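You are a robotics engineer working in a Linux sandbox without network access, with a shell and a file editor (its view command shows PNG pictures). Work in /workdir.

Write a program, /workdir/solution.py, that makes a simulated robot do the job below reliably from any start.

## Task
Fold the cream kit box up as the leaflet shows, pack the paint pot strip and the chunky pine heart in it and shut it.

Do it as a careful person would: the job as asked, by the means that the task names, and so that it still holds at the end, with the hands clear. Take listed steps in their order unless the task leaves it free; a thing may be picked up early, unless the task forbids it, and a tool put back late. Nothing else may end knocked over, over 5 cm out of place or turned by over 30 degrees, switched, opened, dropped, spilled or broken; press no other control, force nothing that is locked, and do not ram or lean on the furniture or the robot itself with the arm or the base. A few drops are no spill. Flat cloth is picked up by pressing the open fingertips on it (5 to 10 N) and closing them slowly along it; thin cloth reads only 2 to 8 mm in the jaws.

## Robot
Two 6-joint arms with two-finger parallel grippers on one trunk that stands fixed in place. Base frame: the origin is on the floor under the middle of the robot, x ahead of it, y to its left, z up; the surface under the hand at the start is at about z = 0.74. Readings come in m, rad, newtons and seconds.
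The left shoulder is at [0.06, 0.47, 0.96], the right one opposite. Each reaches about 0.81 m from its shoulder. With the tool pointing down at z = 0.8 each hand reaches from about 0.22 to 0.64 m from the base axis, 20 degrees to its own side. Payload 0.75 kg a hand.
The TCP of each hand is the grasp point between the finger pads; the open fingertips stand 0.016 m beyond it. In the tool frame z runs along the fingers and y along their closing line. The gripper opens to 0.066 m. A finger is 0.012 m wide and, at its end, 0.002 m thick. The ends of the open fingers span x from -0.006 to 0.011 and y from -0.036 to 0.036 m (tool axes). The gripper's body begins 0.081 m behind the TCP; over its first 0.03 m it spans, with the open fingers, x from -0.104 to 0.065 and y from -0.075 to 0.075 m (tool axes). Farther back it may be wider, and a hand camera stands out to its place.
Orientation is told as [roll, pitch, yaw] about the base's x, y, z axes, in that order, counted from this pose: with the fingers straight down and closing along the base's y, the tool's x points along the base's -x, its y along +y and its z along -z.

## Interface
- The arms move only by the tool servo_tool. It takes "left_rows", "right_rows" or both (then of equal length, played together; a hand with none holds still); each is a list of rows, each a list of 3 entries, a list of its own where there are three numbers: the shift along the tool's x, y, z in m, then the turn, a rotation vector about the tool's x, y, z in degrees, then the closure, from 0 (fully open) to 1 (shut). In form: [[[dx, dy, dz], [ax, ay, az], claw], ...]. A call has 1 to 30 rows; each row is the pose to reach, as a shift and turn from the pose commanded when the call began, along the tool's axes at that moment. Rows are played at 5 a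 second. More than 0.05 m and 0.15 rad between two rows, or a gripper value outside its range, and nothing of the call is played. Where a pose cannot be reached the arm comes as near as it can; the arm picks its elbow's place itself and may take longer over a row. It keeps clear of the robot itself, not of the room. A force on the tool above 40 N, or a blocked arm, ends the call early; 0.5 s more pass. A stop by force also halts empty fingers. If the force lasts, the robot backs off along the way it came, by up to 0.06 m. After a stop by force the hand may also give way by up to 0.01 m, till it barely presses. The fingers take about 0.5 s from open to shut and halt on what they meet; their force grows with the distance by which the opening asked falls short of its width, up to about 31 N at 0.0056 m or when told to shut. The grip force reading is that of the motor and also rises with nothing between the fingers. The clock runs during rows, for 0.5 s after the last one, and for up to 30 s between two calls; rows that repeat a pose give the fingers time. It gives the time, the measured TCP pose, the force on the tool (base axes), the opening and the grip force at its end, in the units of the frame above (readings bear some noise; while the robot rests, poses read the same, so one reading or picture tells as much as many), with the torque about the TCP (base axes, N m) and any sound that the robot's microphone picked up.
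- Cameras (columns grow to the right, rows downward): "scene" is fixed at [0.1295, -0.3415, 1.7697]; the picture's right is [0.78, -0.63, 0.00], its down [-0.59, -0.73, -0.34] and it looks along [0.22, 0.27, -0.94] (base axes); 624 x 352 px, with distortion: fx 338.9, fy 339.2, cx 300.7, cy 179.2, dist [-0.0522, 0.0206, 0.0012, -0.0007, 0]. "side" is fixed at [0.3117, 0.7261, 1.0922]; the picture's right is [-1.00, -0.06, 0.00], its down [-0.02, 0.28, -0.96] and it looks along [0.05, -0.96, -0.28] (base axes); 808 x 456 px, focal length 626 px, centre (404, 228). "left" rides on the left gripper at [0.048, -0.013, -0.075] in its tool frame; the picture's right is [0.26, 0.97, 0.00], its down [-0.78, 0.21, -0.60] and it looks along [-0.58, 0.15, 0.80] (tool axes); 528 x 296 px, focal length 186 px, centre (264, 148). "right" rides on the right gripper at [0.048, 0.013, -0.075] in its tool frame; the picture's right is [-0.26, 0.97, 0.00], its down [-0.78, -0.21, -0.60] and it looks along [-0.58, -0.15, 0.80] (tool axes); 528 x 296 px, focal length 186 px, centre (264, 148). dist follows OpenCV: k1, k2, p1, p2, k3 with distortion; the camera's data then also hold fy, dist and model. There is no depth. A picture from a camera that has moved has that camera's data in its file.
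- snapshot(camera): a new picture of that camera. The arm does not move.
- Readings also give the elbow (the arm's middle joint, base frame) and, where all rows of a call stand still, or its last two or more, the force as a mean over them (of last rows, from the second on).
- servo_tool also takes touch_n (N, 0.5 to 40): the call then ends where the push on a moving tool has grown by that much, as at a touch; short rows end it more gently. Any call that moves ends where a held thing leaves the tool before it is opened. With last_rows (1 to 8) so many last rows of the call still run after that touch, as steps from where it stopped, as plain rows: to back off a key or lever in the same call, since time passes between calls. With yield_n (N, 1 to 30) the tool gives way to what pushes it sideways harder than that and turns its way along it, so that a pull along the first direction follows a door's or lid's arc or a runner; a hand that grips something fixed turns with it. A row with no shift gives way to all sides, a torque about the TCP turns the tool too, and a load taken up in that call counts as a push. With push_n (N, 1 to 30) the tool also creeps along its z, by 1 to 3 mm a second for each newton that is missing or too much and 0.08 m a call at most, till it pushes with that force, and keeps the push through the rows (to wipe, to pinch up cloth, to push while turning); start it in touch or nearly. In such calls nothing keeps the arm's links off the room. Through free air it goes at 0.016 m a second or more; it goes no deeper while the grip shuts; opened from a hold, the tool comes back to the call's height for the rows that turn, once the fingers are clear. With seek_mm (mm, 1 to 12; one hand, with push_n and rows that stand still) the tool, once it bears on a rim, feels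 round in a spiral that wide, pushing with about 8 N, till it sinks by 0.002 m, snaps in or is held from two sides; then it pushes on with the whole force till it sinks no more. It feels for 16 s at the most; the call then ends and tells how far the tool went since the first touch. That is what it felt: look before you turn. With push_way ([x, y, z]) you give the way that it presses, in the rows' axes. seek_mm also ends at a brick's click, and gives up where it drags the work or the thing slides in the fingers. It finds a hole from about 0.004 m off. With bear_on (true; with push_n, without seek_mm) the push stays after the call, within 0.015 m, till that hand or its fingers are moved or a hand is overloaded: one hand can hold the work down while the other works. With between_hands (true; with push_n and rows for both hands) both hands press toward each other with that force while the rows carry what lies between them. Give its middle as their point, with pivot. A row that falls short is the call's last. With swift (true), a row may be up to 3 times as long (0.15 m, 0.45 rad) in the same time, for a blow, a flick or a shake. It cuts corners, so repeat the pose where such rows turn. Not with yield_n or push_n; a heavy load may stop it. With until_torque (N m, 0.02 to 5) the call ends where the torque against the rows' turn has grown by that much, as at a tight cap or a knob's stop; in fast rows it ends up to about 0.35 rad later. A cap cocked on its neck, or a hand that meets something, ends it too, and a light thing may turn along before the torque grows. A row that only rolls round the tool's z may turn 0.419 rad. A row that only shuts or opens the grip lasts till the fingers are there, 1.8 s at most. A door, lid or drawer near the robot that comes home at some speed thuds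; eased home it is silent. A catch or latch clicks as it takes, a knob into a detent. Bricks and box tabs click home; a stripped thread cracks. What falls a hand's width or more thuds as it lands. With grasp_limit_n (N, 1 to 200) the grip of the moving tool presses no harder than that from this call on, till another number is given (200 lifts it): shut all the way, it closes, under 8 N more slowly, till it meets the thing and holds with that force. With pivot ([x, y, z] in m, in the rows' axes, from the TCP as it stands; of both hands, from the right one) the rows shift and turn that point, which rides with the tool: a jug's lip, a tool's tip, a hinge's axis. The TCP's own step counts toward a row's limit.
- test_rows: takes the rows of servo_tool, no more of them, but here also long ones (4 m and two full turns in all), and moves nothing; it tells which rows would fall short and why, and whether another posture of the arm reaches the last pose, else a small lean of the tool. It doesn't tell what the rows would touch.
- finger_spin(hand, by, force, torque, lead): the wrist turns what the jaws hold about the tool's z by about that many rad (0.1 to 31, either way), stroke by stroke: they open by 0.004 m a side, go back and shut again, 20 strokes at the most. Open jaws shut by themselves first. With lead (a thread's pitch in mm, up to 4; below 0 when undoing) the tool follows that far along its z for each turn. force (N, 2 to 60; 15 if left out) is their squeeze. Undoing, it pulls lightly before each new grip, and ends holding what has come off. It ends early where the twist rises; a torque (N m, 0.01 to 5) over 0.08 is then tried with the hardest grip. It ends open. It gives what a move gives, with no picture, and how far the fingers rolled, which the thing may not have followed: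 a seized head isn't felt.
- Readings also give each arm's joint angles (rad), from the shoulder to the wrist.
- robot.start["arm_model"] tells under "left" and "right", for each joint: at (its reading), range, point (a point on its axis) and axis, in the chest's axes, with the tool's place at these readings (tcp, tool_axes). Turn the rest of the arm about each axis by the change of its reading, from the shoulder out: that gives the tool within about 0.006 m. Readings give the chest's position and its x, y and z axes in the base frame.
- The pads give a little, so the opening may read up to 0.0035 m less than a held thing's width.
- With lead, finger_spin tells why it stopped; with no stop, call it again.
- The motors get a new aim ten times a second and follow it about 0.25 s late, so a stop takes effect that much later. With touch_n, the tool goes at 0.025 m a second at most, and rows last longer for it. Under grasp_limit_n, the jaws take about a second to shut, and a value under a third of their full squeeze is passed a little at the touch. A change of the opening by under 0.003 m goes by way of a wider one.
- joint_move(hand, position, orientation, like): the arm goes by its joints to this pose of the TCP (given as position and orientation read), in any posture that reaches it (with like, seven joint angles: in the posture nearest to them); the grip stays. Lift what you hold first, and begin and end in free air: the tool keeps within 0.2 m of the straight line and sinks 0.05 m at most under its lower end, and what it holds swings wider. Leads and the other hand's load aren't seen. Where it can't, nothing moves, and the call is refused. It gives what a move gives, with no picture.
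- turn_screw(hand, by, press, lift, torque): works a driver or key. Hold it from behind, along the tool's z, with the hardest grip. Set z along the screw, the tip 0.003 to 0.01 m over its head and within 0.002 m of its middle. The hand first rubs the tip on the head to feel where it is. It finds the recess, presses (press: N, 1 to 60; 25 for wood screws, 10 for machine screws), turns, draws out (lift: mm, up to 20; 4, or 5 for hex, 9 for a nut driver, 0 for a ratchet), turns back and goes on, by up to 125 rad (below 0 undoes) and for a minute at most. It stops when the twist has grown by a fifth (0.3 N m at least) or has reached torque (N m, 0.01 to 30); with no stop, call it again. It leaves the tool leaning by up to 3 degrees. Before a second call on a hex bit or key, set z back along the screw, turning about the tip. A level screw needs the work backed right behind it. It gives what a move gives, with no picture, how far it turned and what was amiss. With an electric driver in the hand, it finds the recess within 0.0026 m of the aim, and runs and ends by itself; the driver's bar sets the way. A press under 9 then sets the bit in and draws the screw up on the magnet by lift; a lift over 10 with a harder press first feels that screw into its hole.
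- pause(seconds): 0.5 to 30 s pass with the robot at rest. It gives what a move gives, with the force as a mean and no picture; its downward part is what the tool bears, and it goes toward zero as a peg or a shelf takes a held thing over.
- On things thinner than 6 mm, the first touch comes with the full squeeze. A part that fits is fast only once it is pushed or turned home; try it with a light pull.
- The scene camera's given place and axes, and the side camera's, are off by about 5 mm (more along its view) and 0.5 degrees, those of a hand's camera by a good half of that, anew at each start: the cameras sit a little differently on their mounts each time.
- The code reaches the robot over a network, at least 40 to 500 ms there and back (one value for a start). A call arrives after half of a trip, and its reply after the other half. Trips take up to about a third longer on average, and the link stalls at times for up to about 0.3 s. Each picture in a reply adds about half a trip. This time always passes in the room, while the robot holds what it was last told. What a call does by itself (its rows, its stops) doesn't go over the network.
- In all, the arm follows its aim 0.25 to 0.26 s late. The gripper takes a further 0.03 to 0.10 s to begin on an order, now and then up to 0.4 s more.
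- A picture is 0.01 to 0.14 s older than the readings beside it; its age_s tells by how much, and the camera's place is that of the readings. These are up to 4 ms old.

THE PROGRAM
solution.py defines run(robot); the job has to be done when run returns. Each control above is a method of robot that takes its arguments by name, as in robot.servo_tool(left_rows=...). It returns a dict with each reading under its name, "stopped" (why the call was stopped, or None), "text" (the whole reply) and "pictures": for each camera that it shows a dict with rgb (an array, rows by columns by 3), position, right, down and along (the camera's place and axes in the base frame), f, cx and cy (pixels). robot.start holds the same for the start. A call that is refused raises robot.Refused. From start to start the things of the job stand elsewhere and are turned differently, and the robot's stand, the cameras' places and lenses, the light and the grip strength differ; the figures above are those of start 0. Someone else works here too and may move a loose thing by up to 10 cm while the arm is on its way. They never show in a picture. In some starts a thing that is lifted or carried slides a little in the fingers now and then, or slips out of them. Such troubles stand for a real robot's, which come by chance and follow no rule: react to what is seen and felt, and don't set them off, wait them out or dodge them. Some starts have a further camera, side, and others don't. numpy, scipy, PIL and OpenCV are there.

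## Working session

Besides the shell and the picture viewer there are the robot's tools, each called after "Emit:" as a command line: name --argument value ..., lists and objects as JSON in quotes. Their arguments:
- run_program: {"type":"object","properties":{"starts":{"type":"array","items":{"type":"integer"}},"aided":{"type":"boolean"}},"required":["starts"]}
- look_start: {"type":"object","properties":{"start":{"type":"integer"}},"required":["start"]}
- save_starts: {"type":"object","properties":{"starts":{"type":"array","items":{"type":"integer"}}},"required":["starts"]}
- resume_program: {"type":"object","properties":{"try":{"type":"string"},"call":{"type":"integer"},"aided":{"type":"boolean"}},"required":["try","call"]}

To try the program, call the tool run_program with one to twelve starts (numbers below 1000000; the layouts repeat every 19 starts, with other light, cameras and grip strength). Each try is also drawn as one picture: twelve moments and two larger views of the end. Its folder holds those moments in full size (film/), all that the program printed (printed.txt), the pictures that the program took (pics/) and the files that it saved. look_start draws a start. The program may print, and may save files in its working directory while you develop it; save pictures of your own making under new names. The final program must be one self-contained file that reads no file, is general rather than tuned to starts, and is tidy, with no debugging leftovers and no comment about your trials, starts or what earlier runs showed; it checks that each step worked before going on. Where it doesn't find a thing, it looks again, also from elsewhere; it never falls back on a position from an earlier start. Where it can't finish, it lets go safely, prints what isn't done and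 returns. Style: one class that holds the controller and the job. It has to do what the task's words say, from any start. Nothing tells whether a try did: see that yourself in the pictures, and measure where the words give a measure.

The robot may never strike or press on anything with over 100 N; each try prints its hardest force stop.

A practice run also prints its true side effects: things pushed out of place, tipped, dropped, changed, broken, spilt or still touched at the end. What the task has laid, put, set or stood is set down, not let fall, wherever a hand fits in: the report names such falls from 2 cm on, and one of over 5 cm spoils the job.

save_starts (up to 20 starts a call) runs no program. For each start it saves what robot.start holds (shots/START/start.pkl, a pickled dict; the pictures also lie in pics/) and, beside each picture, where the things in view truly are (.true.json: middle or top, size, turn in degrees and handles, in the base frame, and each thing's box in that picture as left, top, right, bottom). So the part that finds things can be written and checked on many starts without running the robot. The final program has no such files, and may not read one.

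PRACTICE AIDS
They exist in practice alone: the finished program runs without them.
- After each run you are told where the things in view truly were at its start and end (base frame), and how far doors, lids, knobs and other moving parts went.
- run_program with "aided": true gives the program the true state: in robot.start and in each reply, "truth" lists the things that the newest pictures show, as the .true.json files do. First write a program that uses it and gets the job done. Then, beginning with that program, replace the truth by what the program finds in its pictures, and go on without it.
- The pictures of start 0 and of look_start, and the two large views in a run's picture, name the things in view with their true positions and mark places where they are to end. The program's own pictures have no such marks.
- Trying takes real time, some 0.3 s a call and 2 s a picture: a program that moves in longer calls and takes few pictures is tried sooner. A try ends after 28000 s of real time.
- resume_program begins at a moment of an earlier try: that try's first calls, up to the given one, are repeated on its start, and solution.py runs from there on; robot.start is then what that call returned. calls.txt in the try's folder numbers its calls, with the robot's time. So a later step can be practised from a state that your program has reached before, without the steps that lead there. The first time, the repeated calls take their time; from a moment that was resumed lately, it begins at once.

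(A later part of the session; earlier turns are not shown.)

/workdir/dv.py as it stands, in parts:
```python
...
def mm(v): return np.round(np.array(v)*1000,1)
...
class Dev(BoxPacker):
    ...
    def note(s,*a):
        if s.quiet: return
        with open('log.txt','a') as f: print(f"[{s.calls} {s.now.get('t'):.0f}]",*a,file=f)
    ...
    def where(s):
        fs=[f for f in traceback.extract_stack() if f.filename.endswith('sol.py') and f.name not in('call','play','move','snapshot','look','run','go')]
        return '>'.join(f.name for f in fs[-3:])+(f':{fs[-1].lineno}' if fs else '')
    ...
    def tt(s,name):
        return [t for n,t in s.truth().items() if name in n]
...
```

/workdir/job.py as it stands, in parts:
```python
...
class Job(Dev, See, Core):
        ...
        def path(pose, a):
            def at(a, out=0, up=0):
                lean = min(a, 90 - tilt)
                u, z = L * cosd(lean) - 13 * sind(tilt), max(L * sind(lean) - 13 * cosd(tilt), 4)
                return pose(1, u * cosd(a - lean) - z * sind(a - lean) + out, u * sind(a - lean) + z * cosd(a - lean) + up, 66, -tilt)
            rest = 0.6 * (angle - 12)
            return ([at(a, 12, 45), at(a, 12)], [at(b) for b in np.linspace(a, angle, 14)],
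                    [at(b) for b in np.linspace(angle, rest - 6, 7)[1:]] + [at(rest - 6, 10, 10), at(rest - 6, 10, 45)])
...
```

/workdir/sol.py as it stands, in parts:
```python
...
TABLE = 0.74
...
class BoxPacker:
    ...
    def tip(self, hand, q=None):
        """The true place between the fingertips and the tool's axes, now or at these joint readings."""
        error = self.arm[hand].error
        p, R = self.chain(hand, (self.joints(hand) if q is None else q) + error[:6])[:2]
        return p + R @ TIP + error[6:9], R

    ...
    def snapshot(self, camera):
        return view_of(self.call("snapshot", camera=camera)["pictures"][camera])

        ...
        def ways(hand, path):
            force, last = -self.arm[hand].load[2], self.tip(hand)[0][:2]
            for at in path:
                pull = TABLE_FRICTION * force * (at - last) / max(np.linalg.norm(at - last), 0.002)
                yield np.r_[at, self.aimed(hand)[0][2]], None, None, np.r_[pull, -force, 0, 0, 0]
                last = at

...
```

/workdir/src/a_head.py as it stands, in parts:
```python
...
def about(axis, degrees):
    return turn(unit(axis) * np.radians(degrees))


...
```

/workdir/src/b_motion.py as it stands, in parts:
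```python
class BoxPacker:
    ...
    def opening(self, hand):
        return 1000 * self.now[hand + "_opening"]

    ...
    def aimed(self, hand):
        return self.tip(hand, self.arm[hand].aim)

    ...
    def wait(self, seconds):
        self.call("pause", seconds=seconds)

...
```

```bash
cd /workdir && for d in runs/09[45]_* runs/10[05]_*; do echo -n "${d:5} "; grep -c -i "click" $d/log.txt | tr '\n' ' '; grep "DONE fold_front" $d/log.txt | sed 's/.*front=/front=/' | cut -c1-40 | tr '\n' ' ';  grep "DONE shut" $d/log.txt | sed 's/.*front=/front=/' | cut -c1-40; echo; done | grep -v '^$'
```

```text
094_start100 1 front=90 ridge=94 inner=85 box=352,-17,1 front=90 ridge=93 inner=86 back=88 lid=9
094_start101 1 front=90 ridge=94 inner=86 Lw=1 box=349, front=90 ridge=92 inner=87 back=88 lid=9
094_start102 1 front=90 ridge=94 inner=85 box=349,-17,1 front=90 ridge=92 inner=87 back=88 lid=9
094_start103 1 front=90 ridge=96 inner=84 box=350,-24,1 front=90 ridge=93 inner=86 back=88 lid=9
094_start104 1 front=90 ridge=96 inner=85 box=356,-15,1 front=90 ridge=93 inner=86 back=88 lid=9
094_start105 1 front=90 ridge=94 inner=85 box=346,-11,1 front=90 ridge=93 inner=86 back=88 lid=9
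094_start106 1 front=90 ridge=94 inner=86 box=353,-23,1 front=90 ridge=92 inner=87 back=88 lid=9
094_start107 1 front=90 ridge=94 inner=86 box=354,-16,1 front=90 ridge=92 inner=87 back=88 lid=9
094_start108 0 
094_start109 1 front=90 ridge=94 inner=86 Lw=1 box=347, front=90 ridge=92 inner=87 back=88 lid=9
094_start110 1 front=90 ridge=96 inner=85 box=347,-24,1 front=90 ridge=93 inner=86 back=88 lid=9
094_start111 1 front=90 ridge=94 inner=85 Lw=1 box=349, front=90 ridge=93 inner=87 back=88 lid=9
095_start112 1 front=90 ridge=83 inner=96 Lw=1 box=347, front=90 ridge=82 inner=98 back=88 lid=9
095_start113 1 front=90 ridge=90 inner=90 Rw=1 box=364, front=90 ridge=89 inner=91 back=88 lid=9
095_start114 1 front=90 ridge=94 inner=86 box=353,-11,1 front=90 ridge=92 inner=87 back=88 lid=9
095_start115 1 front=90 ridge=94 inner=85 box=348,-16,1 front=90 ridge=93 inner=86 back=88 lid=9
095_start116 1 front=90 ridge=94 inner=85 box=349,-22,1 front=90 ridge=93 inner=86 back=88 lid=9
095_start117 0 
095_start118 1 front=90 ridge=94 inner=85 box=341,-16,1 front=90 ridge=93 inner=86 back=88 lid=9
095_start127 1 front=90 ridge=94 inner=85 box=349,-23,1 front=90 ridge=93 inner=86 back=88 lid=9
095_start130 1 front=90 ridge=94 inner=85 Lw=1 box=349, front=90 ridge=93 inner=86 back=88 lid=9
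095_start131 1 front=90 ridge=93 inner=86 Lw=1 box=357, front=90 ridge=92 inner=87 back=88 lid=9
095_start132 1 front=90 ridge=94 inner=86 box=353,-24,1 front=90 ridge=93 inner=86 back=88 lid=9
095_start134 1 front=90 ridge=94 inner=85 box=347,-22,1 front=90 ridge=93 inner=86 back=88 lid=9
100_start112 1 front=90 ridge=94 inner=86 Lw=1 box=357, front=90 ridge=92 inner=87 back=88 lid=9
100_start113 1 front=90 ridge=94 inner=85 Rw=1 Lw=1 box front=90 ridge=93 inner=86 back=88 lid=9
100_start120 1 front=90 ridge=96 inner=85 box=347,-23,1 front=90 ridge=94 inner=86 back=88 lid=9
100_start134 1 front=90 ridge=96 inner=85 box=345,-16,1 front=90 ridge=93 inner=86 back=88 lid=9
100_start137 1 front=90 ridge=94 inner=86 box=345,-15,1 front=90 ridge=92 inner=87 back=88 lid=9
100_start138 1 front=90 ridge=94 inner=86 box=355,-18,1 front=90 ridge=92 inner=87 back=88 lid=9
100_start139 1 front=90 ridge=93 inner=86 box=355,-20,1 front=90 ridge=92 inner=87 back=88 lid=9
100_start144 1 front=90 ridge=94 inner=85 box=349,-24,1 
100_start150 1 front=90 ridge=93 inner=86 box=356,-24,1 front=90 ridge=92 inner=87 back=88 lid=9
100_start151 1 front=90 ridge=94 inner=86 Lw=1 box=363, front=90 ridge=93 inner=86 back=88 lid=9
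100_start41 1 front=90 ridge=86 inner=94 box=350,-13,1 front=90 ridge=84 inner=95 back=88 lid=9
100_start54 1 front=90 ridge=94 inner=85 Lw=1 box=346, front=90 ridge=92 inner=87 back=88 lid=9
105_start218 1 front=90 ridge=94 inner=85 box=353,-15,1 front=90 ridge=93 inner=86 back=88 lid=9
105_start231 1 front=90 ridge=94 inner=85 box=345,-18,1 front=90 ridge=93 inner=86 back=88 lid=9
105_start233 1 front=90 ridge=96 inner=85 box=348,-14,1 front=90 ridge=94 inner=86 back=88 lid=9
105_start241 1 front=90 ridge=94 inner=86 Lw=1 box=350, front=90 ridge=92 inner=87 back=88 lid=9
105_start250 1 front=90 ridge=96 inner=85 Rw=1 box=355, front=90 ridge=93 inner=86 back=88 lid=9
105_start259 1 front=90 ridge=94 inner=86 box=349,-16,1 front=90 ridge=92 inner=87 back=88 lid=9
105_start260 1 front=90 ridge=94 inner=86 box=348,-27,1 front=90 ridge=92 inner=87 back=88 lid=9
105_start262 1 front=90 ridge=94 inner=85 Lw=1 box=345, front=90 ridge=93 inner=86 back=88 lid=9
```

```bash
cd /workdir && awk '{print $1,$2,$4}' runs/107_start336/calls.txt | awk 'NR>400 && NR<620 && ($3=="pause" || $3=="joint_move")' | tr '\n' ';'; echo; grep -n "lock_front" runs/100_start41/moves.txt | cut -c1-200 | tail -22; grep -n "lock_front\|release" runs/095_start112/moves.txt | cut -c1-170 | sed -n 1,30p; cat peek.py
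```

```text
413 761.1 pause;423 786.2 pause;428 794.2 joint_move;429 795.1 joint_move;481 882.9 pause;492 899.8 pause;522 953.5 joint_move;529 964.5 pause;532 968.7 pause;542 982.4 joint_move;543 983.2 joint_move;588 1072.3 pause;598 1099.5 pause;608 1122.4 pause;613 1131.1 joint_move;614 1132.0 joint_move;
393:531 lock_front:1310 r [ 62.4 -35.5  94.1] lag [ 0.4 -0.5 -2.9] F [ 3.  5. -0.] op 45.7 0.1 | Rs=88 Ls=88 Rf=90 Lf=90 Rb=90 Lb=91 front=90 ridge=57 inner=123 back=-1 box=349,-13,180 tilt=1
394:533 lock_front:1313 r [ 61.6 -79.7  74.8] lag [-0.5 -1.2  0.8] F [1. 2. 1.] op 0.0 26.0 | Rs=88 Ls=88 Rf=90 Lf=90 Rb=90 Lb=91 front=90 ridge=57 inner=123 back=-1 box=349,-13,180 tilt=1
395:534 lock_front:1314 r [ 63.  -77.6  60.4] lag [ 1.   0.9 -1.6] F [0. 2. 3.] op 0.0 25.3 | Rs=88 Ls=88 Rf=90 Lf=90 Rb=90 Lb=91 front=90 ridge=57 inner=123 back=-1 box=349,-14,180 tilt=1
396:535 lock_front:1316 r [ 63.1 -79.4  58. ] lag [ 1.1 -1.   3. ] F [ 2.  3. 21.] op 0.0 26.4 | Rs=88 Ls=88 Rf=90 Lf=90 Rb=90 Lb=91 front=90 ridge=58 inner=121 back=-2 box=349,-14,179 tilt=3
397:536 lock_front:1316 r [ 63.  -79.5  57.9] lag [ 1.  -1.1  2.9] F [ 2.  2. 35.] op 0.0 25.8 | Rs=88 Ls=88 Rf=90 Lf=90 Rb=90 Lb=91 front=90 ridge=58 inner=121 back=-2 box=349,-14,179 tilt=3
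399:539 lock_front:1322 l [-43.7 -76.4  24.1] lag [-0.8  2.2  1.5] F [-3.  4.  1.] op 8.1 15.1 | Rs=88 Ls=89 Rf=90 Lf=90 Rb=90 Lb=91 front=90 ridge=72 inner=106 box=350,-13,180
401:542 lock_front:1322 l [-43.6 -76.8  23.9] lag [-0.7  1.7  1.3] F [ 1. -2.  1.] op 7.3 29.7 | Rs=88 Ls=89 Rf=90 Lf=90 Rb=90 Lb=91 front=90 ridge=72 inner=107 box=350,-12,180
402:543 lock_front:1326 r [ 62.5 -77.7  60.6] lag [ 0.5  0.8 -3.4] F [-1. -0. -3.] op 0.0 26.0 | Rs=89 Ls=89 Rf=90 Lf=90 Rb=90 Lb=91 front=90 ridge=87 inner=94 box=350,-13,180
403:544 lock_front:1329 r [ 62.2 -30.6  96.1] lag [ 0.2 -0.6 -0.9] F [-2. -4. -1.] op 0.0 26.2 | Rs=89 Ls=89 Rf=90 Lf=90 Rb=90 Lb=91 front=90 ridge=87 inner=94 box=350,-13,180
405:546 lock_front:1331 l [-42.3 -78.2  89.3] lag [ 0.5  0.4 -3.3] F [-0.  1. -2.] op 33.2 0.1 | Rs=89 Ls=89 Rf=90 Lf=90 Rb=90 Lb=91 front=90 ridge=86 inner=94 box=350,-13,180
27:48 release:959 l [ -63.3 -656.1    4.8] lag [ 2.9 -2.5 -1.2] F [0. 1. 1.] op 37.2 0.0 |  box=370,-332,194
38:62 release:959 l [-139.  -637.     4.6] lag [ 5.2 -0.9 -1.4] F [ 2.  1. 10.] op 64.4 0.0 |  box=370,-332,194
365:486 lock_front:1294 r [ 63.6 -36.   96.1] lag [ 1.6 -1.  -0.9] F [ 1.  4. -0.] op 45.8 0.1 | Rs=89 Ls=89 Rf=90 Lf=90 Rb=89 Lb=92 front=90 ridge=57 inner=122 back=-1 b
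366:488 lock_front:1297 r [ 60.8 -76.5  71.8] lag [-1.2  2.  -2.2] F [1. 2. 1.] op 0.2 21.3 | Rs=89 Ls=89 Rf=90 Lf=90 Rb=89 Lb=92 front=90 ridge=57 inner=122 back=-1 box=
367:489 lock_front:1298 r [ 61.8 -77.   60.5] lag [-0.2  1.5 -1.5] F [-0. -1.  2.] op 0.2 21.0 | Rs=89 Ls=89 Rf=90 Lf=90 Rb=89 Lb=92 front=90 ridge=57 inner=122 back=-1 b
368:490 lock_front:1300 r [ 62.3 -79.6  58.1] lag [ 0.3 -1.1  3.1] F [ 0.  3. 23.] op 0.2 20.7 | Rs=89 Ls=89 Rf=90 Lf=90 Rb=89 Lb=92 front=90 ridge=58 inner=121 back=-2 b
369:492 lock_front:1300 r [ 61.8 -78.2  56. ] lag [-0.7  0.6 -0.8] F [0. 2. 4.] op 0.2 21.0 | Rs=89 Ls=89 Rf=90 Lf=90 Rb=89 Lb=92 front=90 ridge=84 inner=96 back=-2 box=3
370:493 release:959 l [-43.9 -74.1  25.8] lag [-1.6  4.1  3.1] F [-3.  3. -1.] op 23.9 0.1 | Rs=89 Ls=89 Rf=90 Lf=90 Rb=89 Lb=92 front=90 ridge=83 inner=96 box=348,-25,17
373:496 release:959 r [ 60.4 -79.   59.3] lag [-2.1 -0.3  2.4] F [-0. -1.  3.] op 15.1 0.0 | Rs=89 Ls=89 Rf=90 Lf=90 Rb=89 Lb=92 front=90 ridge=83 inner=96 box=347,-25,17
443:595 release:959 l [ 0.2 26.9  4.6] lag [ 1.2 -3.1 -4.1] F [ 2. -5.  0.] op 37.6 0.2 | Rs=89 Ls=89 Lf=90 Rb=89 Lb=92 front=90 ridge=82 inner=97 back=12 lid=37 Rw=91 Lw
452:607 release:959 l [  2.1 -23.2   6.3] lag [ 2.1 -1.2 -1.7] F [ 2. -3.  0.] op 64.6 0.1 | Rs=89 Ls=89 Lf=90 Rb=89 Lb=92 front=90 ridge=82 inner=97 back=12 lid=37 Rw=91
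def run(robot):
    s=robot.start
    with open('log.txt','w') as f:
        print(s['stopped'],'|',s['text'][:700],file=f)
        print([(t['name'],t['centre'],t.get('yaw'),t.get('tilt')) for t in s.get('truth',[]) if 'strip' in t['name'] or 'heart' in t['name']],file=f)
        r=robot.snapshot(camera='left'); r=robot.snapshot(camera='scene')
        print([(t['name'],t['centre'],t.get('yaw'),t.get('tilt')) for t in r.get('truth',[]) if 'strip' in t['name'] or 'heart' in t['name']],file=f)
```

```bash
cd /workdir && sed -n 522,542p runs/107_start336/calls.txt | tr '\n' ';'; cat > solution.py <<'E'
import numpy as np
def run(robot):
    def show(tag,r):
        t={t['name'].replace('cream kit box ',''):t for t in r.get('truth',[])}
        print(tag,r['right_position'],r['right_wrist_force'],r['left_opening'],[(k,t[k]['now']) for k in ('front wall','wall top','inner wall') if k in t],r.get('heard'),r.get('stopped'))
    show('start',robot.start)
    show('snap',robot.snapshot(camera='left'))
    from scipy.spatial.transform import Rotation
    R=Rotation.from_euler('xyz',robot.start['right_orientation']).as_matrix()@np.diag([-1.,1,-1])
    for k in range(3):
        show('press',robot.servo_tool(right_rows=[[(R.T@[0,0,-0.002]).tolist(),[0,0,0],1]]*4))
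        show('wait',robot.pause(seconds=2))
        show('snap',robot.snapshot(camera='left'))
    show('up',robot.servo_tool(right_rows=[[(R.T@[0,0,0.03]).tolist(),[0,0,0],1]]*4))
    show('snap',robot.snapshot(camera='left'))
E
```

```text
522 953.5 s joint_move;523 956.4 s servo_tool;524 956.5 s snapshot;525 959.1 s servo_tool;526 960.3 s servo_tool;527 961.4 s servo_tool;528 962.4 s servo_tool;529 964.5 s pause;530 965.5 s servo_tool;531 966.6 s servo_tool;532 968.7 s pause;533 969.5 s servo_tool;534 970.7 s servo_tool;535 972.0 s servo_tool;536 973.0 s servo_tool;537 975.4 s servo_tool;538 976.6 s servo_tool;539 980.7 s servo_tool;540 980.8 s snapshot;541 981.0 s snapshot;542 982.4 s joint_move;
```

Emit:
resume_program --try "107_start336" --call 532 --aided true

```text
start 336: the program crashed; ended at 969 s after 1 calls; force stops 0; side effects: kit box front is still touched; kit box roll is still touched; kit box inner is still touched; picture: runs/111_start336/film.png
truly, at the start (base frame, m): cream kit box middle [0.297, -0.171, 0.741], turned -164.0 degrees; paint pot strip middle [0.331, 0.137, 0.752], turned -127.0 degrees; cream kit box inside top [0.297, -0.172, 0.742], turned -164.0 degrees; chunky pine heart middle [0.49, 0.011, 0.75], turned -56.0 degrees; cream kit box inner wall middle [0.253, -0.012, 0.741], turned to -0.0 degrees (shut 90.0, open 0.0); cream kit box left front ear middle [0.367, -0.04, 0.741], turned to -0.0 degrees (shut 90.0, open 0.0); cream kit box wall top middle [0.261, -0.039, 0.741], turned to -0.0 degrees (shut 90.0, open 0.0); cream kit box front wall middle [0.268, -0.068, 0.741], turned to -0.0 degrees (shut 90.0, open 0.0); cream kit box back wall middle [0.326, -0.274, 0.741], turned to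 -0.0 degrees (shut 90.0, open 0.0); cream kit box left back ear middle [0.424, -0.246, 0.741], turned to 0.0 degrees (shut 90.0, open 0.0); cream kit box left side middle [0.396, -0.143, 0.741], turned to -0.0 degrees (shut 90.0, open 0.0); kit box leaflet middle [0.584, -0.302, 0.873], turned -88.0 degrees; cream kit box right back ear middle [0.227, -0.301, 0.741], turned to 0.0 degrees (shut 90.0, open 0.0); cream kit box right side middle [0.198, -0.198, 0.741], turned to -0.0 degrees (shut 90.0, open 0.0); cream kit box lid middle [0.353, -0.372, 0.741], turned to 0.0 degrees (shut 90.0, open 0.0); cream kit box left lid wing middle [0.443, -0.351, 0.741], turned to 0.0 degrees (shut 90.0, open 0.0)
truly, at the end (base frame, m): cream kit box middle [0.348, -0.018, 0.741], turned 178.0 degrees; paint pot strip middle [0.288, 0.32, 0.752], turned 90.0 degrees; cream kit box inside top [0.348, -0.019, 0.743], turned 178.0 degrees; chunky pine heart middle [0.37, 0.326, 0.75], turned 89.0 degrees; cream kit box left front ear middle [0.398, 0.058, 0.768], turned to 89.6 degrees (shut 90.0, open 0.0); cream kit box right front ear middle [0.304, 0.062, 0.767], turned to 89.6 degrees (shut 90.0, open 0.0); cream kit box inner wall middle [0.351, 0.056, 0.77], turned to 105.4 degrees (shut 90.0, open 0.0); cream kit box front wall middle [0.351, 0.063, 0.768], turned to 89.7 degrees (shut 90.0, open 0.0); cream kit box wall top middle [0.351, 0.06, 0.795], turned to 72.2 degrees (shut 90.0, open 0.0); cream kit box right side middle [0.272, -0.014, 0.768], turned to 90.0 degrees (shut 90.0, open 0.0); cream kit box left side middle [0.424, -0.021, 0.768], turned to 89.6 degrees (shut 90.0, open 0.0); cream kit box right back ear middle [0.297, -0.093, 0.768], turned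 to 90.2 degrees (shut 90.0, open 0.0); cream kit box left back ear middle [0.392, -0.097, 0.768], turned to 91.4 degrees (shut 90.0, open 0.0); cream kit box back wall middle [0.343, -0.125, 0.741], turned to -0.2 degrees (shut 90.0, open 0.0); blue sock middle [0.549, 0.245, 0.744], its own corners (two of the hem, then the upper outer ends) [[0.408, 0.283, 0.745], [0.541, 0.18, 0.745], [0.701, 0.252, 0.746], [0.674, 0.303, 0.747]], the middle of its top edge [0.521, 0.25, 0.741], 100% lying open; cream kit box right lid wing middle [0.246, -0.227, 0.741], turned to 0.5 degrees (shut 90.0, open 0.0)
truly, parts that move: cream kit box inner wall turns from 90 (shut) to 0 (open) degrees: -0 at the start, -0.1 to 146.1 on the way, 105.4 at the end; cream kit box left front ear turns from 90 (shut) to 0 (open) degrees: -0 at the start, -29.2 to 160.5 on the way, 89.6 at the end; cream kit box wall top turns from 90 (shut) to 0 (open) degrees: -0 at the start, -0.5 to 72.2 on the way, 72.2 at the end; cream kit box front wall turns from 90 (shut) to 0 (open) degrees: -0 at the start, -0.2 to 90.5 on the way, 89.7 at the end; cream kit box back wall turns from 90 (shut) to 0 (open) degrees: -0 at the start, -6.3 to 1.2 on the way, -0.2 at the end; cream kit box left back ear turns from 90 (shut) to 0 (open) degrees: 0 at the start, -29.3 to 163.1 on the way, 91.4 at the end; cream kit box left side turns from 90 (shut) to 0 (open) degrees: -0 at the start, -0 to 149.8 on the way, 89.6 at the end; cream kit box right back ear turns from 90 (shut) to 0 (open) degrees: 0 at the start, -40.8 to 162.1 on the way, 90.2 at the end
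start [0.2935, 0.0453, 0.809] [-2.2, -3.7, 31.5] 0.009 [('front wall', 89.7), ('wall top', 72.2), ('inner wall', 105.4)] None None
Traceback (most recent call last):
  File "solution.py", line 7, in run
    show('snap',robot.snapshot(camera='left'))
    ~~~~^^^^^^^^^^^^^^^^^^^^^^^^^^^^^^^^^^^^^^
  File "solution.py", line 5, in show
    print(tag,r['right_position'],r['right_wrist_force'],r['left_opening'],[(k,t[k]['now']) for k in ('front wall','wall top','inner wall') if k in t],r.get('heard'),r.get('stopped'))
              ~^^^^^^^^^^^^^^^^^^
KeyError: 'right_position'
```

```bash
cd /workdir && cat > solution.py <<'E'
import numpy as np
from scipy.spatial.transform import Rotation
def run(robot):
    def show(tag,r):
        t={t['name'].replace('cream kit box ',''):t for t in r.get('truth',[])}
        print(tag,r.get('right_position'),r.get('right_wrist_force'),r.get('left_opening'),[(k,t[k]['now']) for k in ('front wall','wall top','inner wall') if k in t],r.get('heard'),r.get('stopped'))
    show('start',robot.start)
    R=Rotation.from_euler('xyz',robot.start['right_orientation']).as_matrix()@np.diag([-1.,1,-1])
    show('open',robot.servo_tool(left_rows=[[[0,0,0],[0,0,0],1-15/66]]*3))
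    for by in (0.008,0.003,0.003):
        show('press',robot.servo_tool(right_rows=[[(R.T@[0,0,-by*k/4]).tolist(),[0,0,0],1] for k in (1,2,3,4,4)]))
        show('wait',robot.pause(seconds=2))
    show('up',robot.servo_tool(right_rows=[[(R.T@[0,0,0.03]).tolist(),[0,0,0],1]]*4))
    show('snap',robot.snapshot(camera='left'))
E
```

```text
(no output)
```

Emit:
resume_program --try "107_start336" --call 535 --aided true

```text
start 336: the program ran to its end; ended at 988 s after 9 calls; force stops 0; side effects: none; picture: runs/112_start336/film.png
truly, at the start (base frame, m): cream kit box middle [0.297, -0.171, 0.741], turned -164.0 degrees; paint pot strip middle [0.331, 0.137, 0.752], turned -127.0 degrees; cream kit box inside top [0.297, -0.172, 0.742], turned -164.0 degrees; chunky pine heart middle [0.49, 0.011, 0.75], turned -56.0 degrees; cream kit box inner wall middle [0.253, -0.012, 0.741], turned to -0.0 degrees (shut 90.0, open 0.0); cream kit box left front ear middle [0.367, -0.04, 0.741], turned to -0.0 degrees (shut 90.0, open 0.0); cream kit box wall top middle [0.261, -0.039, 0.741], turned to -0.0 degrees (shut 90.0, open 0.0); cream kit box front wall middle [0.268, -0.068, 0.741], turned to -0.0 degrees (shut 90.0, open 0.0); cream kit box back wall middle [0.326, -0.274, 0.741], turned to -0.0 degrees (shut 90.0, open 0.0); cream kit box left back ear middle [0.424, -0.246, 0.741], turned to 0.0 degrees (shut 90.0, open 0.0); cream kit box left side middle [0.396, -0.143, 0.741], turned to -0.0 degrees (shut 90.0, open 0.0); kit box leaflet middle [0.584, -0.302, 0.873], turned -88.0 degrees; cream kit box right back ear middle [0.227, -0.301, 0.741], turned to 0.0 degrees (shut 90.0, open 0.0); cream kit box right side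 middle [0.198, -0.198, 0.741], turned to -0.0 degrees (shut 90.0, open 0.0); cream kit box lid middle [0.353, -0.372, 0.741], turned to 0.0 degrees (shut 90.0, open 0.0); cream kit box left lid wing middle [0.443, -0.351, 0.741], turned to 0.0 degrees (shut 90.0, open 0.0)
truly, at the end (base frame, m): cream kit box middle [0.348, -0.018, 0.741], turned 178.0 degrees; paint pot strip middle [0.288, 0.32, 0.752], turned 90.0 degrees; cream kit box inside top [0.347, -0.02, 0.742], turned 178.0 degrees; chunky pine heart middle [0.37, 0.326, 0.75], turned 89.0 degrees; cream kit box wall top middle [0.351, 0.06, 0.794], turned to 82.7 degrees (shut 90.0, open 0.0); cream kit box inner wall middle [0.351, 0.056, 0.769], turned to 96.5 degrees (shut 90.0, open 0.0); cream kit box front wall middle [0.351, 0.063, 0.768], turned to 89.5 degrees (shut 90.0, open 0.0); cream kit box right front ear middle [0.304, 0.062, 0.767], turned to 89.6 degrees (shut 90.0, open 0.0); cream kit box left side middle [0.424, -0.021, 0.768], turned to 89.0 degrees (shut 90.0, open 0.0); cream kit box right side middle [0.271, -0.015, 0.768], turned to 90.0 degrees (shut 90.0, open 0.0); cream kit box left back ear middle [0.392, -0.097, 0.768], turned to 91.4 degrees (shut 90.0, open 0.0); cream kit box right back ear middle [0.297, -0.094, 0.767], turned to 90.2 degrees (shut 90.0, open 0.0); cream kit box back wall middle [0.343, -0.125, 0.741], turned to 0.0 degrees (shut 90.0, open 0.0); blue sock middle [0.549, 0.245, 0.744], its own corners (two of the hem, then the upper outer ends) [[0.408, 0.283, 0.745], [0.541, 0.18, 0.745], [0.701, 0.252, 0.746], [0.674, 0.303, 0.747]], the middle of its top edge [0.521, 0.25, 0.741], 100% lying open; cream kit box lid middle [0.339, -0.227, 0.741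], turned to -0.0 degrees (shut 90.0, open 0.0); cream kit box left lid wing middle [0.431, -0.235, 0.741], turned to 0.6 degrees (shut 90.0, open 0.0)
truly, parts that move: cream kit box inner wall turns from 90 (shut) to 0 (open) degrees: -0 at the start, -0 to 106.2 on the way, 96.5 at the end; cream kit box left front ear turns from 90 (shut) to 0 (open) degrees: -0 at the start, -0 to -0 on the way, -0 at the end; cream kit box wall top turns from 90 (shut) to 0 (open) degrees: -0 at the start, -0 to 84.5 on the way, 82.7 at the end; cream kit box front wall turns from 90 (shut) to 0 (open) degrees: -0 at the start, -0 to 89.7 on the way, 89.5 at the end; cream kit box back wall turns from 90 (shut) to 0 (open) degrees: -0 at the start, -0.2 to -0 on the way, 0 at the end; cream kit box left back ear turns from 90 (shut) to 0 (open) degrees: 0 at the start, 0 to 91.4 on the way, 91.4 at the end; cream kit box left side turns from 90 (shut) to 0 (open) degrees: -0 at the start, -0 to 89.6 on the way, 89 at the end; cream kit box right back ear turns from 90 (shut) to 0 (open) degrees: 0 at the start, 0 to 90.2 on the way, 90.2 at the end
start [0.2926, 0.0453, 0.8128] [1.2, -0.2, -3.6] 0.0079 [('front wall', 89.6), ('wall top', 84.5), ('inner wall', 96.0)] click, click None
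open [0.2925, 0.0458, 0.8146] [1.4, 0.3, -2.7] 0.0147 [('front wall', 89.5), ('wall top', 82.7), ('inner wall', 96.5)] None None
press [0.2932, 0.0482, 0.816] [-0.5, 0.3, 0.5] 0.0147 [('front wall', 89.5), ('wall top', 82.7), ('inner wall', 96.5)] None None
wait [0.2932, 0.0486, 0.8164] [-0.4, -0.2, 0.3] 0.0147 [('front wall', 89.5), ('wall top', 82.7), ('inner wall', 96.5)] None None
press [0.2934, 0.0494, 0.8166] [-1.2, -0.6, 0.5] 0.0147 [('front wall', 89.5), ('wall top', 82.7), ('inner wall', 96.5)] None None
wait [0.2935, 0.0496, 0.8167] [0.2, -0.5, 1.1] 0.0147 [('front wall', 89.5), ('wall top', 82.7), ('inner wall', 96.5)] None None
press [0.2937, 0.0518, 0.8176] [0.9, 0.0, 0.4] 0.0147 [('front wall', 89.5), ('wall top', 82.7), ('inner wall', 96.5)] None None
wait [0.2936, 0.0516, 0.8171] [-0.4, 0.9, 1.1] 0.0147 [('front wall', 89.5), ('wall top', 82.7), ('inner wall', 96.5)] None None
up [0.2909, 0.0454, 0.8317] [0.6, 1.9, -3.0] 0.0147 [('front wall', 89.5), ('wall top', 82.7), ('inner wall', 96.5)] None None
snap None None None [('front wall', 89.5), ('wall top', 82.7), ('inner wall', 96.5)] None None
```

```bash
cd /workdir && sed -i 's/for by in (0.008,0.003,0.003):/for by in (0.016,0.004,0.003,0.003,0.002):/; s/\[0,0,0.03\]/[0,0,0.045]/' solution.py
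```

```text
(no output)
```

Emit:
resume_program --try "107_start336" --call 535 --aided true

```text
start 336: the program ran to its end; ended at 996 s after 13 calls; force stops 0; side effects: none; picture: runs/113_start336/film.png
truly, at the start (base frame, m): cream kit box middle [0.297, -0.171, 0.741], turned -164.0 degrees; paint pot strip middle [0.331, 0.137, 0.752], turned -127.0 degrees; cream kit box inside top [0.297, -0.172, 0.742], turned -164.0 degrees; chunky pine heart middle [0.49, 0.011, 0.75], turned -56.0 degrees; cream kit box inner wall middle [0.253, -0.012, 0.741], turned to -0.0 degrees (shut 90.0, open 0.0); cream kit box left front ear middle [0.367, -0.04, 0.741], turned to -0.0 degrees (shut 90.0, open 0.0); cream kit box wall top middle [0.261, -0.039, 0.741], turned to -0.0 degrees (shut 90.0, open 0.0); cream kit box front wall middle [0.268, -0.068, 0.741], turned to -0.0 degrees (shut 90.0, open 0.0); cream kit box back wall middle [0.326, -0.274, 0.741], turned to -0.0 degrees (shut 90.0, open 0.0); cream kit box left back ear middle [0.424, -0.246, 0.741], turned to 0.0 degrees (shut 90.0, open 0.0); cream kit box left side middle [0.396, -0.143, 0.741], turned to -0.0 degrees (shut 90.0, open 0.0); kit box leaflet middle [0.584, -0.302, 0.873], turned -88.0 degrees; cream kit box right back ear middle [0.227, -0.301, 0.741], turned to 0.0 degrees (shut 90.0, open 0.0); cream kit box right side middle [0.198, -0.198, 0.741], turned to -0.0 degrees (shut 90.0, open 0.0); cream kit box lid middle [0.353, -0.372, 0.741], turned to 0.0 degrees (shut 90.0, open 0.0); cream kit box left lid wing middle [0.443, -0.351, 0.741], turned to 0.0 degrees (shut 90.0, open 0.0)
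truly, at the end (base frame, m): cream kit box middle [0.347, -0.019, 0.741], turned 178.0 degrees; paint pot strip middle [0.288, 0.32, 0.752], turned 90.0 degrees; cream kit box inside top [0.347, -0.02, 0.742], turned 178.0 degrees; chunky pine heart middle [0.37, 0.326, 0.75], turned 89.0 degrees; cream kit box wall top middle [0.351, 0.059, 0.794], turned to 82.6 degrees (shut 90.0, open 0.0); cream kit box inner wall middle [0.35, 0.056, 0.769], turned to 96.6 degrees (shut 90.0, open 0.0); cream kit box front wall middle [0.351, 0.062, 0.768], turned to 89.5 degrees (shut 90.0, open 0.0); cream kit box right front ear middle [0.304, 0.061, 0.767], turned to 89.6 degrees (shut 90.0, open 0.0); cream kit box left side middle [0.424, -0.022, 0.768], turned to 89.0 degrees (shut 90.0, open 0.0); cream kit box right side middle [0.271, -0.016, 0.768], turned to 90.0 degrees (shut 90.0, open 0.0); cream kit box left back ear middle [0.392, -0.098, 0.768], turned to 91.4 degrees (shut 90.0, open 0.0); cream kit box right back ear middle [0.296, -0.094, 0.767], turned to 90.2 degrees (shut 90.0, open 0.0); cream kit box back wall middle [0.343, -0.126, 0.741], turned to 0.0 degrees (shut 90.0, open 0.0); blue sock middle [0.549, 0.245, 0.744], its own corners (two of the hem, then the upper outer ends) [[0.408, 0.283, 0.745], [0.541, 0.18, 0.745], [0.701, 0.252, 0.746], [0.674, 0.303, 0.747]], the middle of its top edge [0.521, 0.25, 0.741], 100% lying open; cream kit box lid middle [0.338, -0.228, 0.741], turned to -0.0 degrees (shut 90.0, open 0.0); cream kit box left lid wing middle [0.431, -0.236, 0.741], turned to 0.6 degrees (shut 90.0, open 0.0)
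truly, parts that move: cream kit box inner wall turns from 90 (shut) to 0 (open) degrees: -0 at the start, -0 to 106.2 on the way, 96.6 at the end; cream kit box left front ear turns from 90 (shut) to 0 (open) degrees: -0 at the start, -0 to -0 on the way, -0 at the end; cream kit box wall top turns from 90 (shut) to 0 (open) degrees: -0 at the start, -0 to 84.5 on the way, 82.6 at the end; cream kit box front wall turns from 90 (shut) to 0 (open) degrees: -0 at the start, -0 to 89.7 on the way, 89.5 at the end; cream kit box back wall turns from 90 (shut) to 0 (open) degrees: -0 at the start, -1 to -0 on the way, 0 at the end; cream kit box left back ear turns from 90 (shut) to 0 (open) degrees: 0 at the start, 0 to 91.4 on the way, 91.4 at the end; cream kit box left side turns from 90 (shut) to 0 (open) degrees: -0 at the start, -0 to 89.6 on the way, 89 at the end; cream kit box right back ear turns from 90 (shut) to 0 (open) degrees: 0 at the start, 0 to 90.2 on the way, 90.2 at the end
start [0.2926, 0.0453, 0.8128] [1.2, -0.2, -3.6] 0.0079 [('front wall', 89.6), ('wall top', 84.5), ('inner wall', 96.0)] click, click None
open [0.2925, 0.0458, 0.8146] [1.4, 0.3, -2.7] 0.0147 [('front wall', 89.5), ('wall top', 82.7), ('inner wall', 96.5)] None None
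press [0.2942, 0.0514, 0.8164] [-0.9, -0.5, 2.2] 0.0147 [('front wall', 89.5), ('wall top', 82.7), ('inner wall', 96.5)] None None
wait [0.2941, 0.0513, 0.816] [0.0, -1.8, 0.5] 0.0147 [('front wall', 89.5), ('wall top', 82.7), ('inner wall', 96.5)] None None
press [0.294, 0.0513, 0.8119] [-0.5, -2.2, 1.2] 0.0147 [('front wall', 89.5), ('wall top', 82.7), ('inner wall', 96.5)] None None
wait [0.2939, 0.0513, 0.8116] [0.1, -0.7, 0.8] 0.0147 [('front wall', 89.5), ('wall top', 82.7), ('inner wall', 96.5)] None None
press [0.2941, 0.0521, 0.8095] [0.4, 1.0, 1.8] 0.0147 [('front wall', 89.5), ('wall top', 82.7), ('inner wall', 96.5)] None None
wait [0.294, 0.052, 0.8089] [-0.9, 0.0, 1.8] 0.0147 [('front wall', 89.5), ('wall top', 82.7), ('inner wall', 96.5)] None None
press [0.294, 0.0523, 0.8083] [-0.8, -0.9, 2.1] 0.0147 [('front wall', 89.5), ('wall top', 82.7), ('inner wall', 96.5)] None None
wait [0.294, 0.0525, 0.8081] [0.4, -1.5, 4.6] 0.0147 [('front wall', 89.5), ('wall top', 82.7), ('inner wall', 96.5)] None None
press [0.294, 0.053, 0.808] [-1.0, -1.7, 5.4] 0.0147 [('front wall', 89.5), ('wall top', 82.7), ('inner wall', 96.5)] None None
wait [0.2941, 0.0532, 0.8079] [-0.5, -1.3, 5.3] 0.0147 [('front wall', 89.5), ('wall top', 82.7), ('inner wall', 96.5)] None None
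up [0.2915, 0.0454, 0.8321] [0.2, 1.3, -3.1] 0.0147 [('front wall', 89.5), ('wall top', 82.6), ('inner wall', 96.6)] None None
snap None None None [('front wall', 89.5), ('wall top', 82.6), ('inner wall', 96.6)] None None
```

```bash
cd /workdir && sed -i 's/for by in (0.016,0.004,0.003,0.003,0.002):/for by in (0.026,0.004,0.003,0.003,0.002):/; s/(R.T@\[0,0,-by\*k\/4\])/(R.T@[0,-by*k\/16,-by*k\/4])/' solution.py
```

```text
(no output)
```

Emit:
resume_program --try "107_start336" --call 535 --aided true

```text
start 336: the program ran to its end; ended at 996 s after 13 calls; force stops 0; side effects: none; picture: runs/114_start336/film.png
truly, at the start (base frame, m): cream kit box middle [0.297, -0.171, 0.741], turned -164.0 degrees; paint pot strip middle [0.331, 0.137, 0.752], turned -127.0 degrees; cream kit box inside top [0.297, -0.172, 0.742], turned -164.0 degrees; chunky pine heart middle [0.49, 0.011, 0.75], turned -56.0 degrees; cream kit box inner wall middle [0.253, -0.012, 0.741], turned to -0.0 degrees (shut 90.0, open 0.0); cream kit box left front ear middle [0.367, -0.04, 0.741], turned to -0.0 degrees (shut 90.0, open 0.0); cream kit box wall top middle [0.261, -0.039, 0.741], turned to -0.0 degrees (shut 90.0, open 0.0); cream kit box front wall middle [0.268, -0.068, 0.741], turned to -0.0 degrees (shut 90.0, open 0.0); cream kit box back wall middle [0.326, -0.274, 0.741], turned to -0.0 degrees (shut 90.0, open 0.0); cream kit box left back ear middle [0.424, -0.246, 0.741], turned to 0.0 degrees (shut 90.0, open 0.0); cream kit box left side middle [0.396, -0.143, 0.741], turned to -0.0 degrees (shut 90.0, open 0.0); kit box leaflet middle [0.584, -0.302, 0.873], turned -88.0 degrees; cream kit box right back ear middle [0.227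, -0.301, 0.741], turned to 0.0 degrees (shut 90.0, open 0.0); cream kit box right side middle [0.198, -0.198, 0.741], turned to -0.0 degrees (shut 90.0, open 0.0); cream kit box lid middle [0.353, -0.372, 0.741], turned to 0.0 degrees (shut 90.0, open 0.0); cream kit box left lid wing middle [0.443, -0.351, 0.741], turned to 0.0 degrees (shut 90.0, open 0.0)
truly, at the end (base frame, m): cream kit box middle [0.347, -0.02, 0.741], turned 177.0 degrees; paint pot strip middle [0.288, 0.32, 0.752], turned 90.0 degrees; cream kit box inside top [0.347, -0.021, 0.742], turned 177.0 degrees; chunky pine heart middle [0.37, 0.326, 0.75], turned 89.0 degrees; cream kit box wall top middle [0.351, 0.058, 0.794], turned to 82.5 degrees (shut 90.0, open 0.0); cream kit box inner wall middle [0.351, 0.055, 0.769], turned to 96.6 degrees (shut 90.0, open 0.0); cream kit box front wall middle [0.351, 0.061, 0.768], turned to 89.5 degrees (shut 90.0, open 0.0); cream kit box left side middle [0.424, -0.024, 0.768], turned to 89.0 degrees (shut 90.0, open 0.0); cream kit box right side middle [0.271, -0.016, 0.768], turned to 90.0 degrees (shut 90.0, open 0.0); cream kit box right back ear middle [0.296, -0.095, 0.767], turned to 90.2 degrees (shut 90.0, open 0.0); cream kit box left back ear middle [0.392, -0.099, 0.768], turned to 91.4 degrees (shut 90.0, open 0.0); cream kit box back wall middle [0.342, -0.127, 0.741], turned to 0.0 degrees (shut 90.0, open 0.0); blue sock middle [0.549, 0.245, 0.744], its own corners (two of the hem, then the upper outer ends) [[0.408, 0.283, 0.745], [0.541, 0.18, 0.745], [0.701, 0.252, 0.746], [0.674, 0.303, 0.747]], the middle of its top edge [0.521, 0.25, 0.741], 100% lying open; cream kit box right lid wing middle [0.245, -0.228, 0.741],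 turned to 0.4 degrees (shut 90.0, open 0.0); cream kit box lid middle [0.337, -0.229, 0.741], turned to -0.0 degrees (shut 90.0, open 0.0); cream kit box left lid wing middle [0.43, -0.237, 0.741], turned to 0.6 degrees (shut 90.0, open 0.0)
truly, parts that move: cream kit box inner wall turns from 90 (shut) to 0 (open) degrees: -0 at the start, -0 to 106.2 on the way, 96.6 at the end; cream kit box left front ear turns from 90 (shut) to 0 (open) degrees: -0 at the start, -0 to -0 on the way, -0 at the end; cream kit box wall top turns from 90 (shut) to 0 (open) degrees: -0 at the start, -0 to 84.5 on the way, 82.5 at the end; cream kit box front wall turns from 90 (shut) to 0 (open) degrees: -0 at the start, -0 to 89.7 on the way, 89.5 at the end; cream kit box back wall turns from 90 (shut) to 0 (open) degrees: -0 at the start, -2 to -0 on the way, 0 at the end; cream kit box left back ear turns from 90 (shut) to 0 (open) degrees: 0 at the start, 0 to 91.4 on the way, 91.4 at the end; cream kit box left side turns from 90 (shut) to 0 (open) degrees: -0 at the start, -0 to 89.6 on the way, 89 at the end; cream kit box right back ear turns from 90 (shut) to 0 (open) degrees: 0 at the start, 0 to 90.2 on the way, 90.2 at the end
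start [0.2926, 0.0453, 0.8128] [1.2, -0.2, -3.6] 0.0079 [('front wall', 89.6), ('wall top', 84.5), ('inner wall', 96.0)] click, click None
open [0.2925, 0.0458, 0.8146] [1.4, 0.3, -2.7] 0.0147 [('front wall', 89.5), ('wall top', 82.7), ('inner wall', 96.5)] None None
press [0.2935, 0.0487, 0.8088] [-0.4, 1.1, 3.9] 0.0147 [('front wall', 89.5), ('wall top', 82.7), ('inner wall', 96.5)] None None
wait [0.2936, 0.0487, 0.8086] [-0.4, 0.9, 5.7] 0.0147 [('front wall', 89.5), ('wall top', 82.7), ('inner wall', 96.5)] None None
press [0.2936, 0.0493, 0.8083] [-1.6, -0.1, 7.3] 0.0147 [('front wall', 89.5), ('wall top', 82.7), ('inner wall', 96.5)] None None
wait [0.2937, 0.0495, 0.8082] [0.0, -0.2, 8.5] 0.0147 [('front wall', 89.5), ('wall top', 82.7), ('inner wall', 96.5)] None None
press [0.2939, 0.051, 0.8083] [0.6, 0.4, 8.3] 0.0147 [('front wall', 89.5), ('wall top', 82.7), ('inner wall', 96.5)] None None
wait [0.294, 0.0509, 0.8082] [-0.8, 1.0, 10.8] 0.0147 [('front wall', 89.5), ('wall top', 82.7), ('inner wall', 96.5)] None None
press [0.2942, 0.0516, 0.8081] [-0.3, 0.9, 11.1] 0.0148 [('front wall', 89.5), ('wall top', 82.7), ('inner wall', 96.5)] None None
wait [0.2943, 0.0515, 0.808] [0.4, -0.2, 12.3] 0.0147 [('front wall', 89.5), ('wall top', 82.7), ('inner wall', 96.5)] None None
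press [0.2944, 0.0518, 0.808] [-0.4, 0.4, 11.9] 0.0148 [('front wall', 89.5), ('wall top', 82.7), ('inner wall', 96.5)] None None
wait [0.2946, 0.0517, 0.8079] [-0.2, 0.7, 12.7] 0.0147 [('front wall', 89.5), ('wall top', 82.7), ('inner wall', 96.5)] None None
up [0.291, 0.039, 0.8256] [2.2, 5.5, -2.2] 0.0147 [('front wall', 89.5), ('wall top', 82.5), ('inner wall', 96.6)] None None
snap None None None [('front wall', 89.5), ('wall top', 82.5), ('inner wall', 96.6)] None None
```

```bash
cd /workdir && cat > fault.py <<'E'
import sys; sys.path.insert(0,'/workdir')
from dv import *
class Job(Dev):
    tries=5; plan_=None
    def state(s,name): return [(mm(t['centre']),t['yaw'],t.get('tilt')) for t in s.tt(name.split()[-1])]
    def carry(s,name,hand,grip,poses):
        phase='pack' if s.box['front']>10 else 'park'
        todo=s.plan_.get((phase,name[:5]),[])
        s.fault=todo[0] if todo else None; s.todo=todo
        if s.fault=='high': poses=[(poses[0][0]+0.011*Z,poses[0][1])]+poses[1:]
        r=super().carry(name,hand,grip,poses); s.note('carried',s.state(name),'shape h',s.shape[name].height,s.fallen); return r
    def bring(s,name,hand,grip,poses):
        s.note('bring',s.fault,'op',round(s.opening(hand),1))
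        if s.fault: s.todo.pop(0)
        if s.fault=='high': poses=[(poses[0][0]-0.011*Z,poses[0][1])]+poses[1:]; s.high=True
        s.armed=s.fault if s.fault and s.fault!='high' else None
        return super().bring(name,hand,grip,poses)
    def move(s,hand,*ways,**k):
        f=getattr(s,'armed',None)
        if f and s.held:
            s.armed=None
            if f=='drop': super().move(hand,*ways[:4],**k)
            elif f=='late': super().move(hand,*ways[:-1],**k)
            elif f=='tip':
                super().move(hand,*ways[:4],**k); p,R=s.aimed(hand); super().move(hand,(p+0.01*Z,R@about(X,30)))
            elif f=='stop':
                super().move(hand,*ways[:5],**k); raise RuntimeError('staged')
            super().move(hand,(None,None,0),pace=1); s.wait(0.6); super().move(hand,(None,None,1),pace=1); raise RuntimeError('staged')
        r=super().move(hand,*ways,**k)
        if 'set_down' in s.where(): s.note('   down',mm(s.tip(hand)[0][2]-TABLE),np.round(s.now[hand+'_wrist_force']),'op',round(s.opening(hand),1))
        return r
def run(robot):
    k=int(abs(robot.start['left_position'][0]*1e4))
    s=Job(robot); s.until=UNTIL
    s.plan_={key:list(v) for key,v in PLANS[k%len(PLANS)].items()}; s.note('PLAN',s.plan_); s.run()
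UNTIL='park'
PLANS=[{('park','paint'):['tip','high'],('park','pine '):['high']},
       {('park','paint'):['high'],('park','pine '):['tip']},
       {('park','paint'):['stop','tip'],('park','pine '):['drop']}]
E
cp fault.py solution.py
```

```text
(no output)
```

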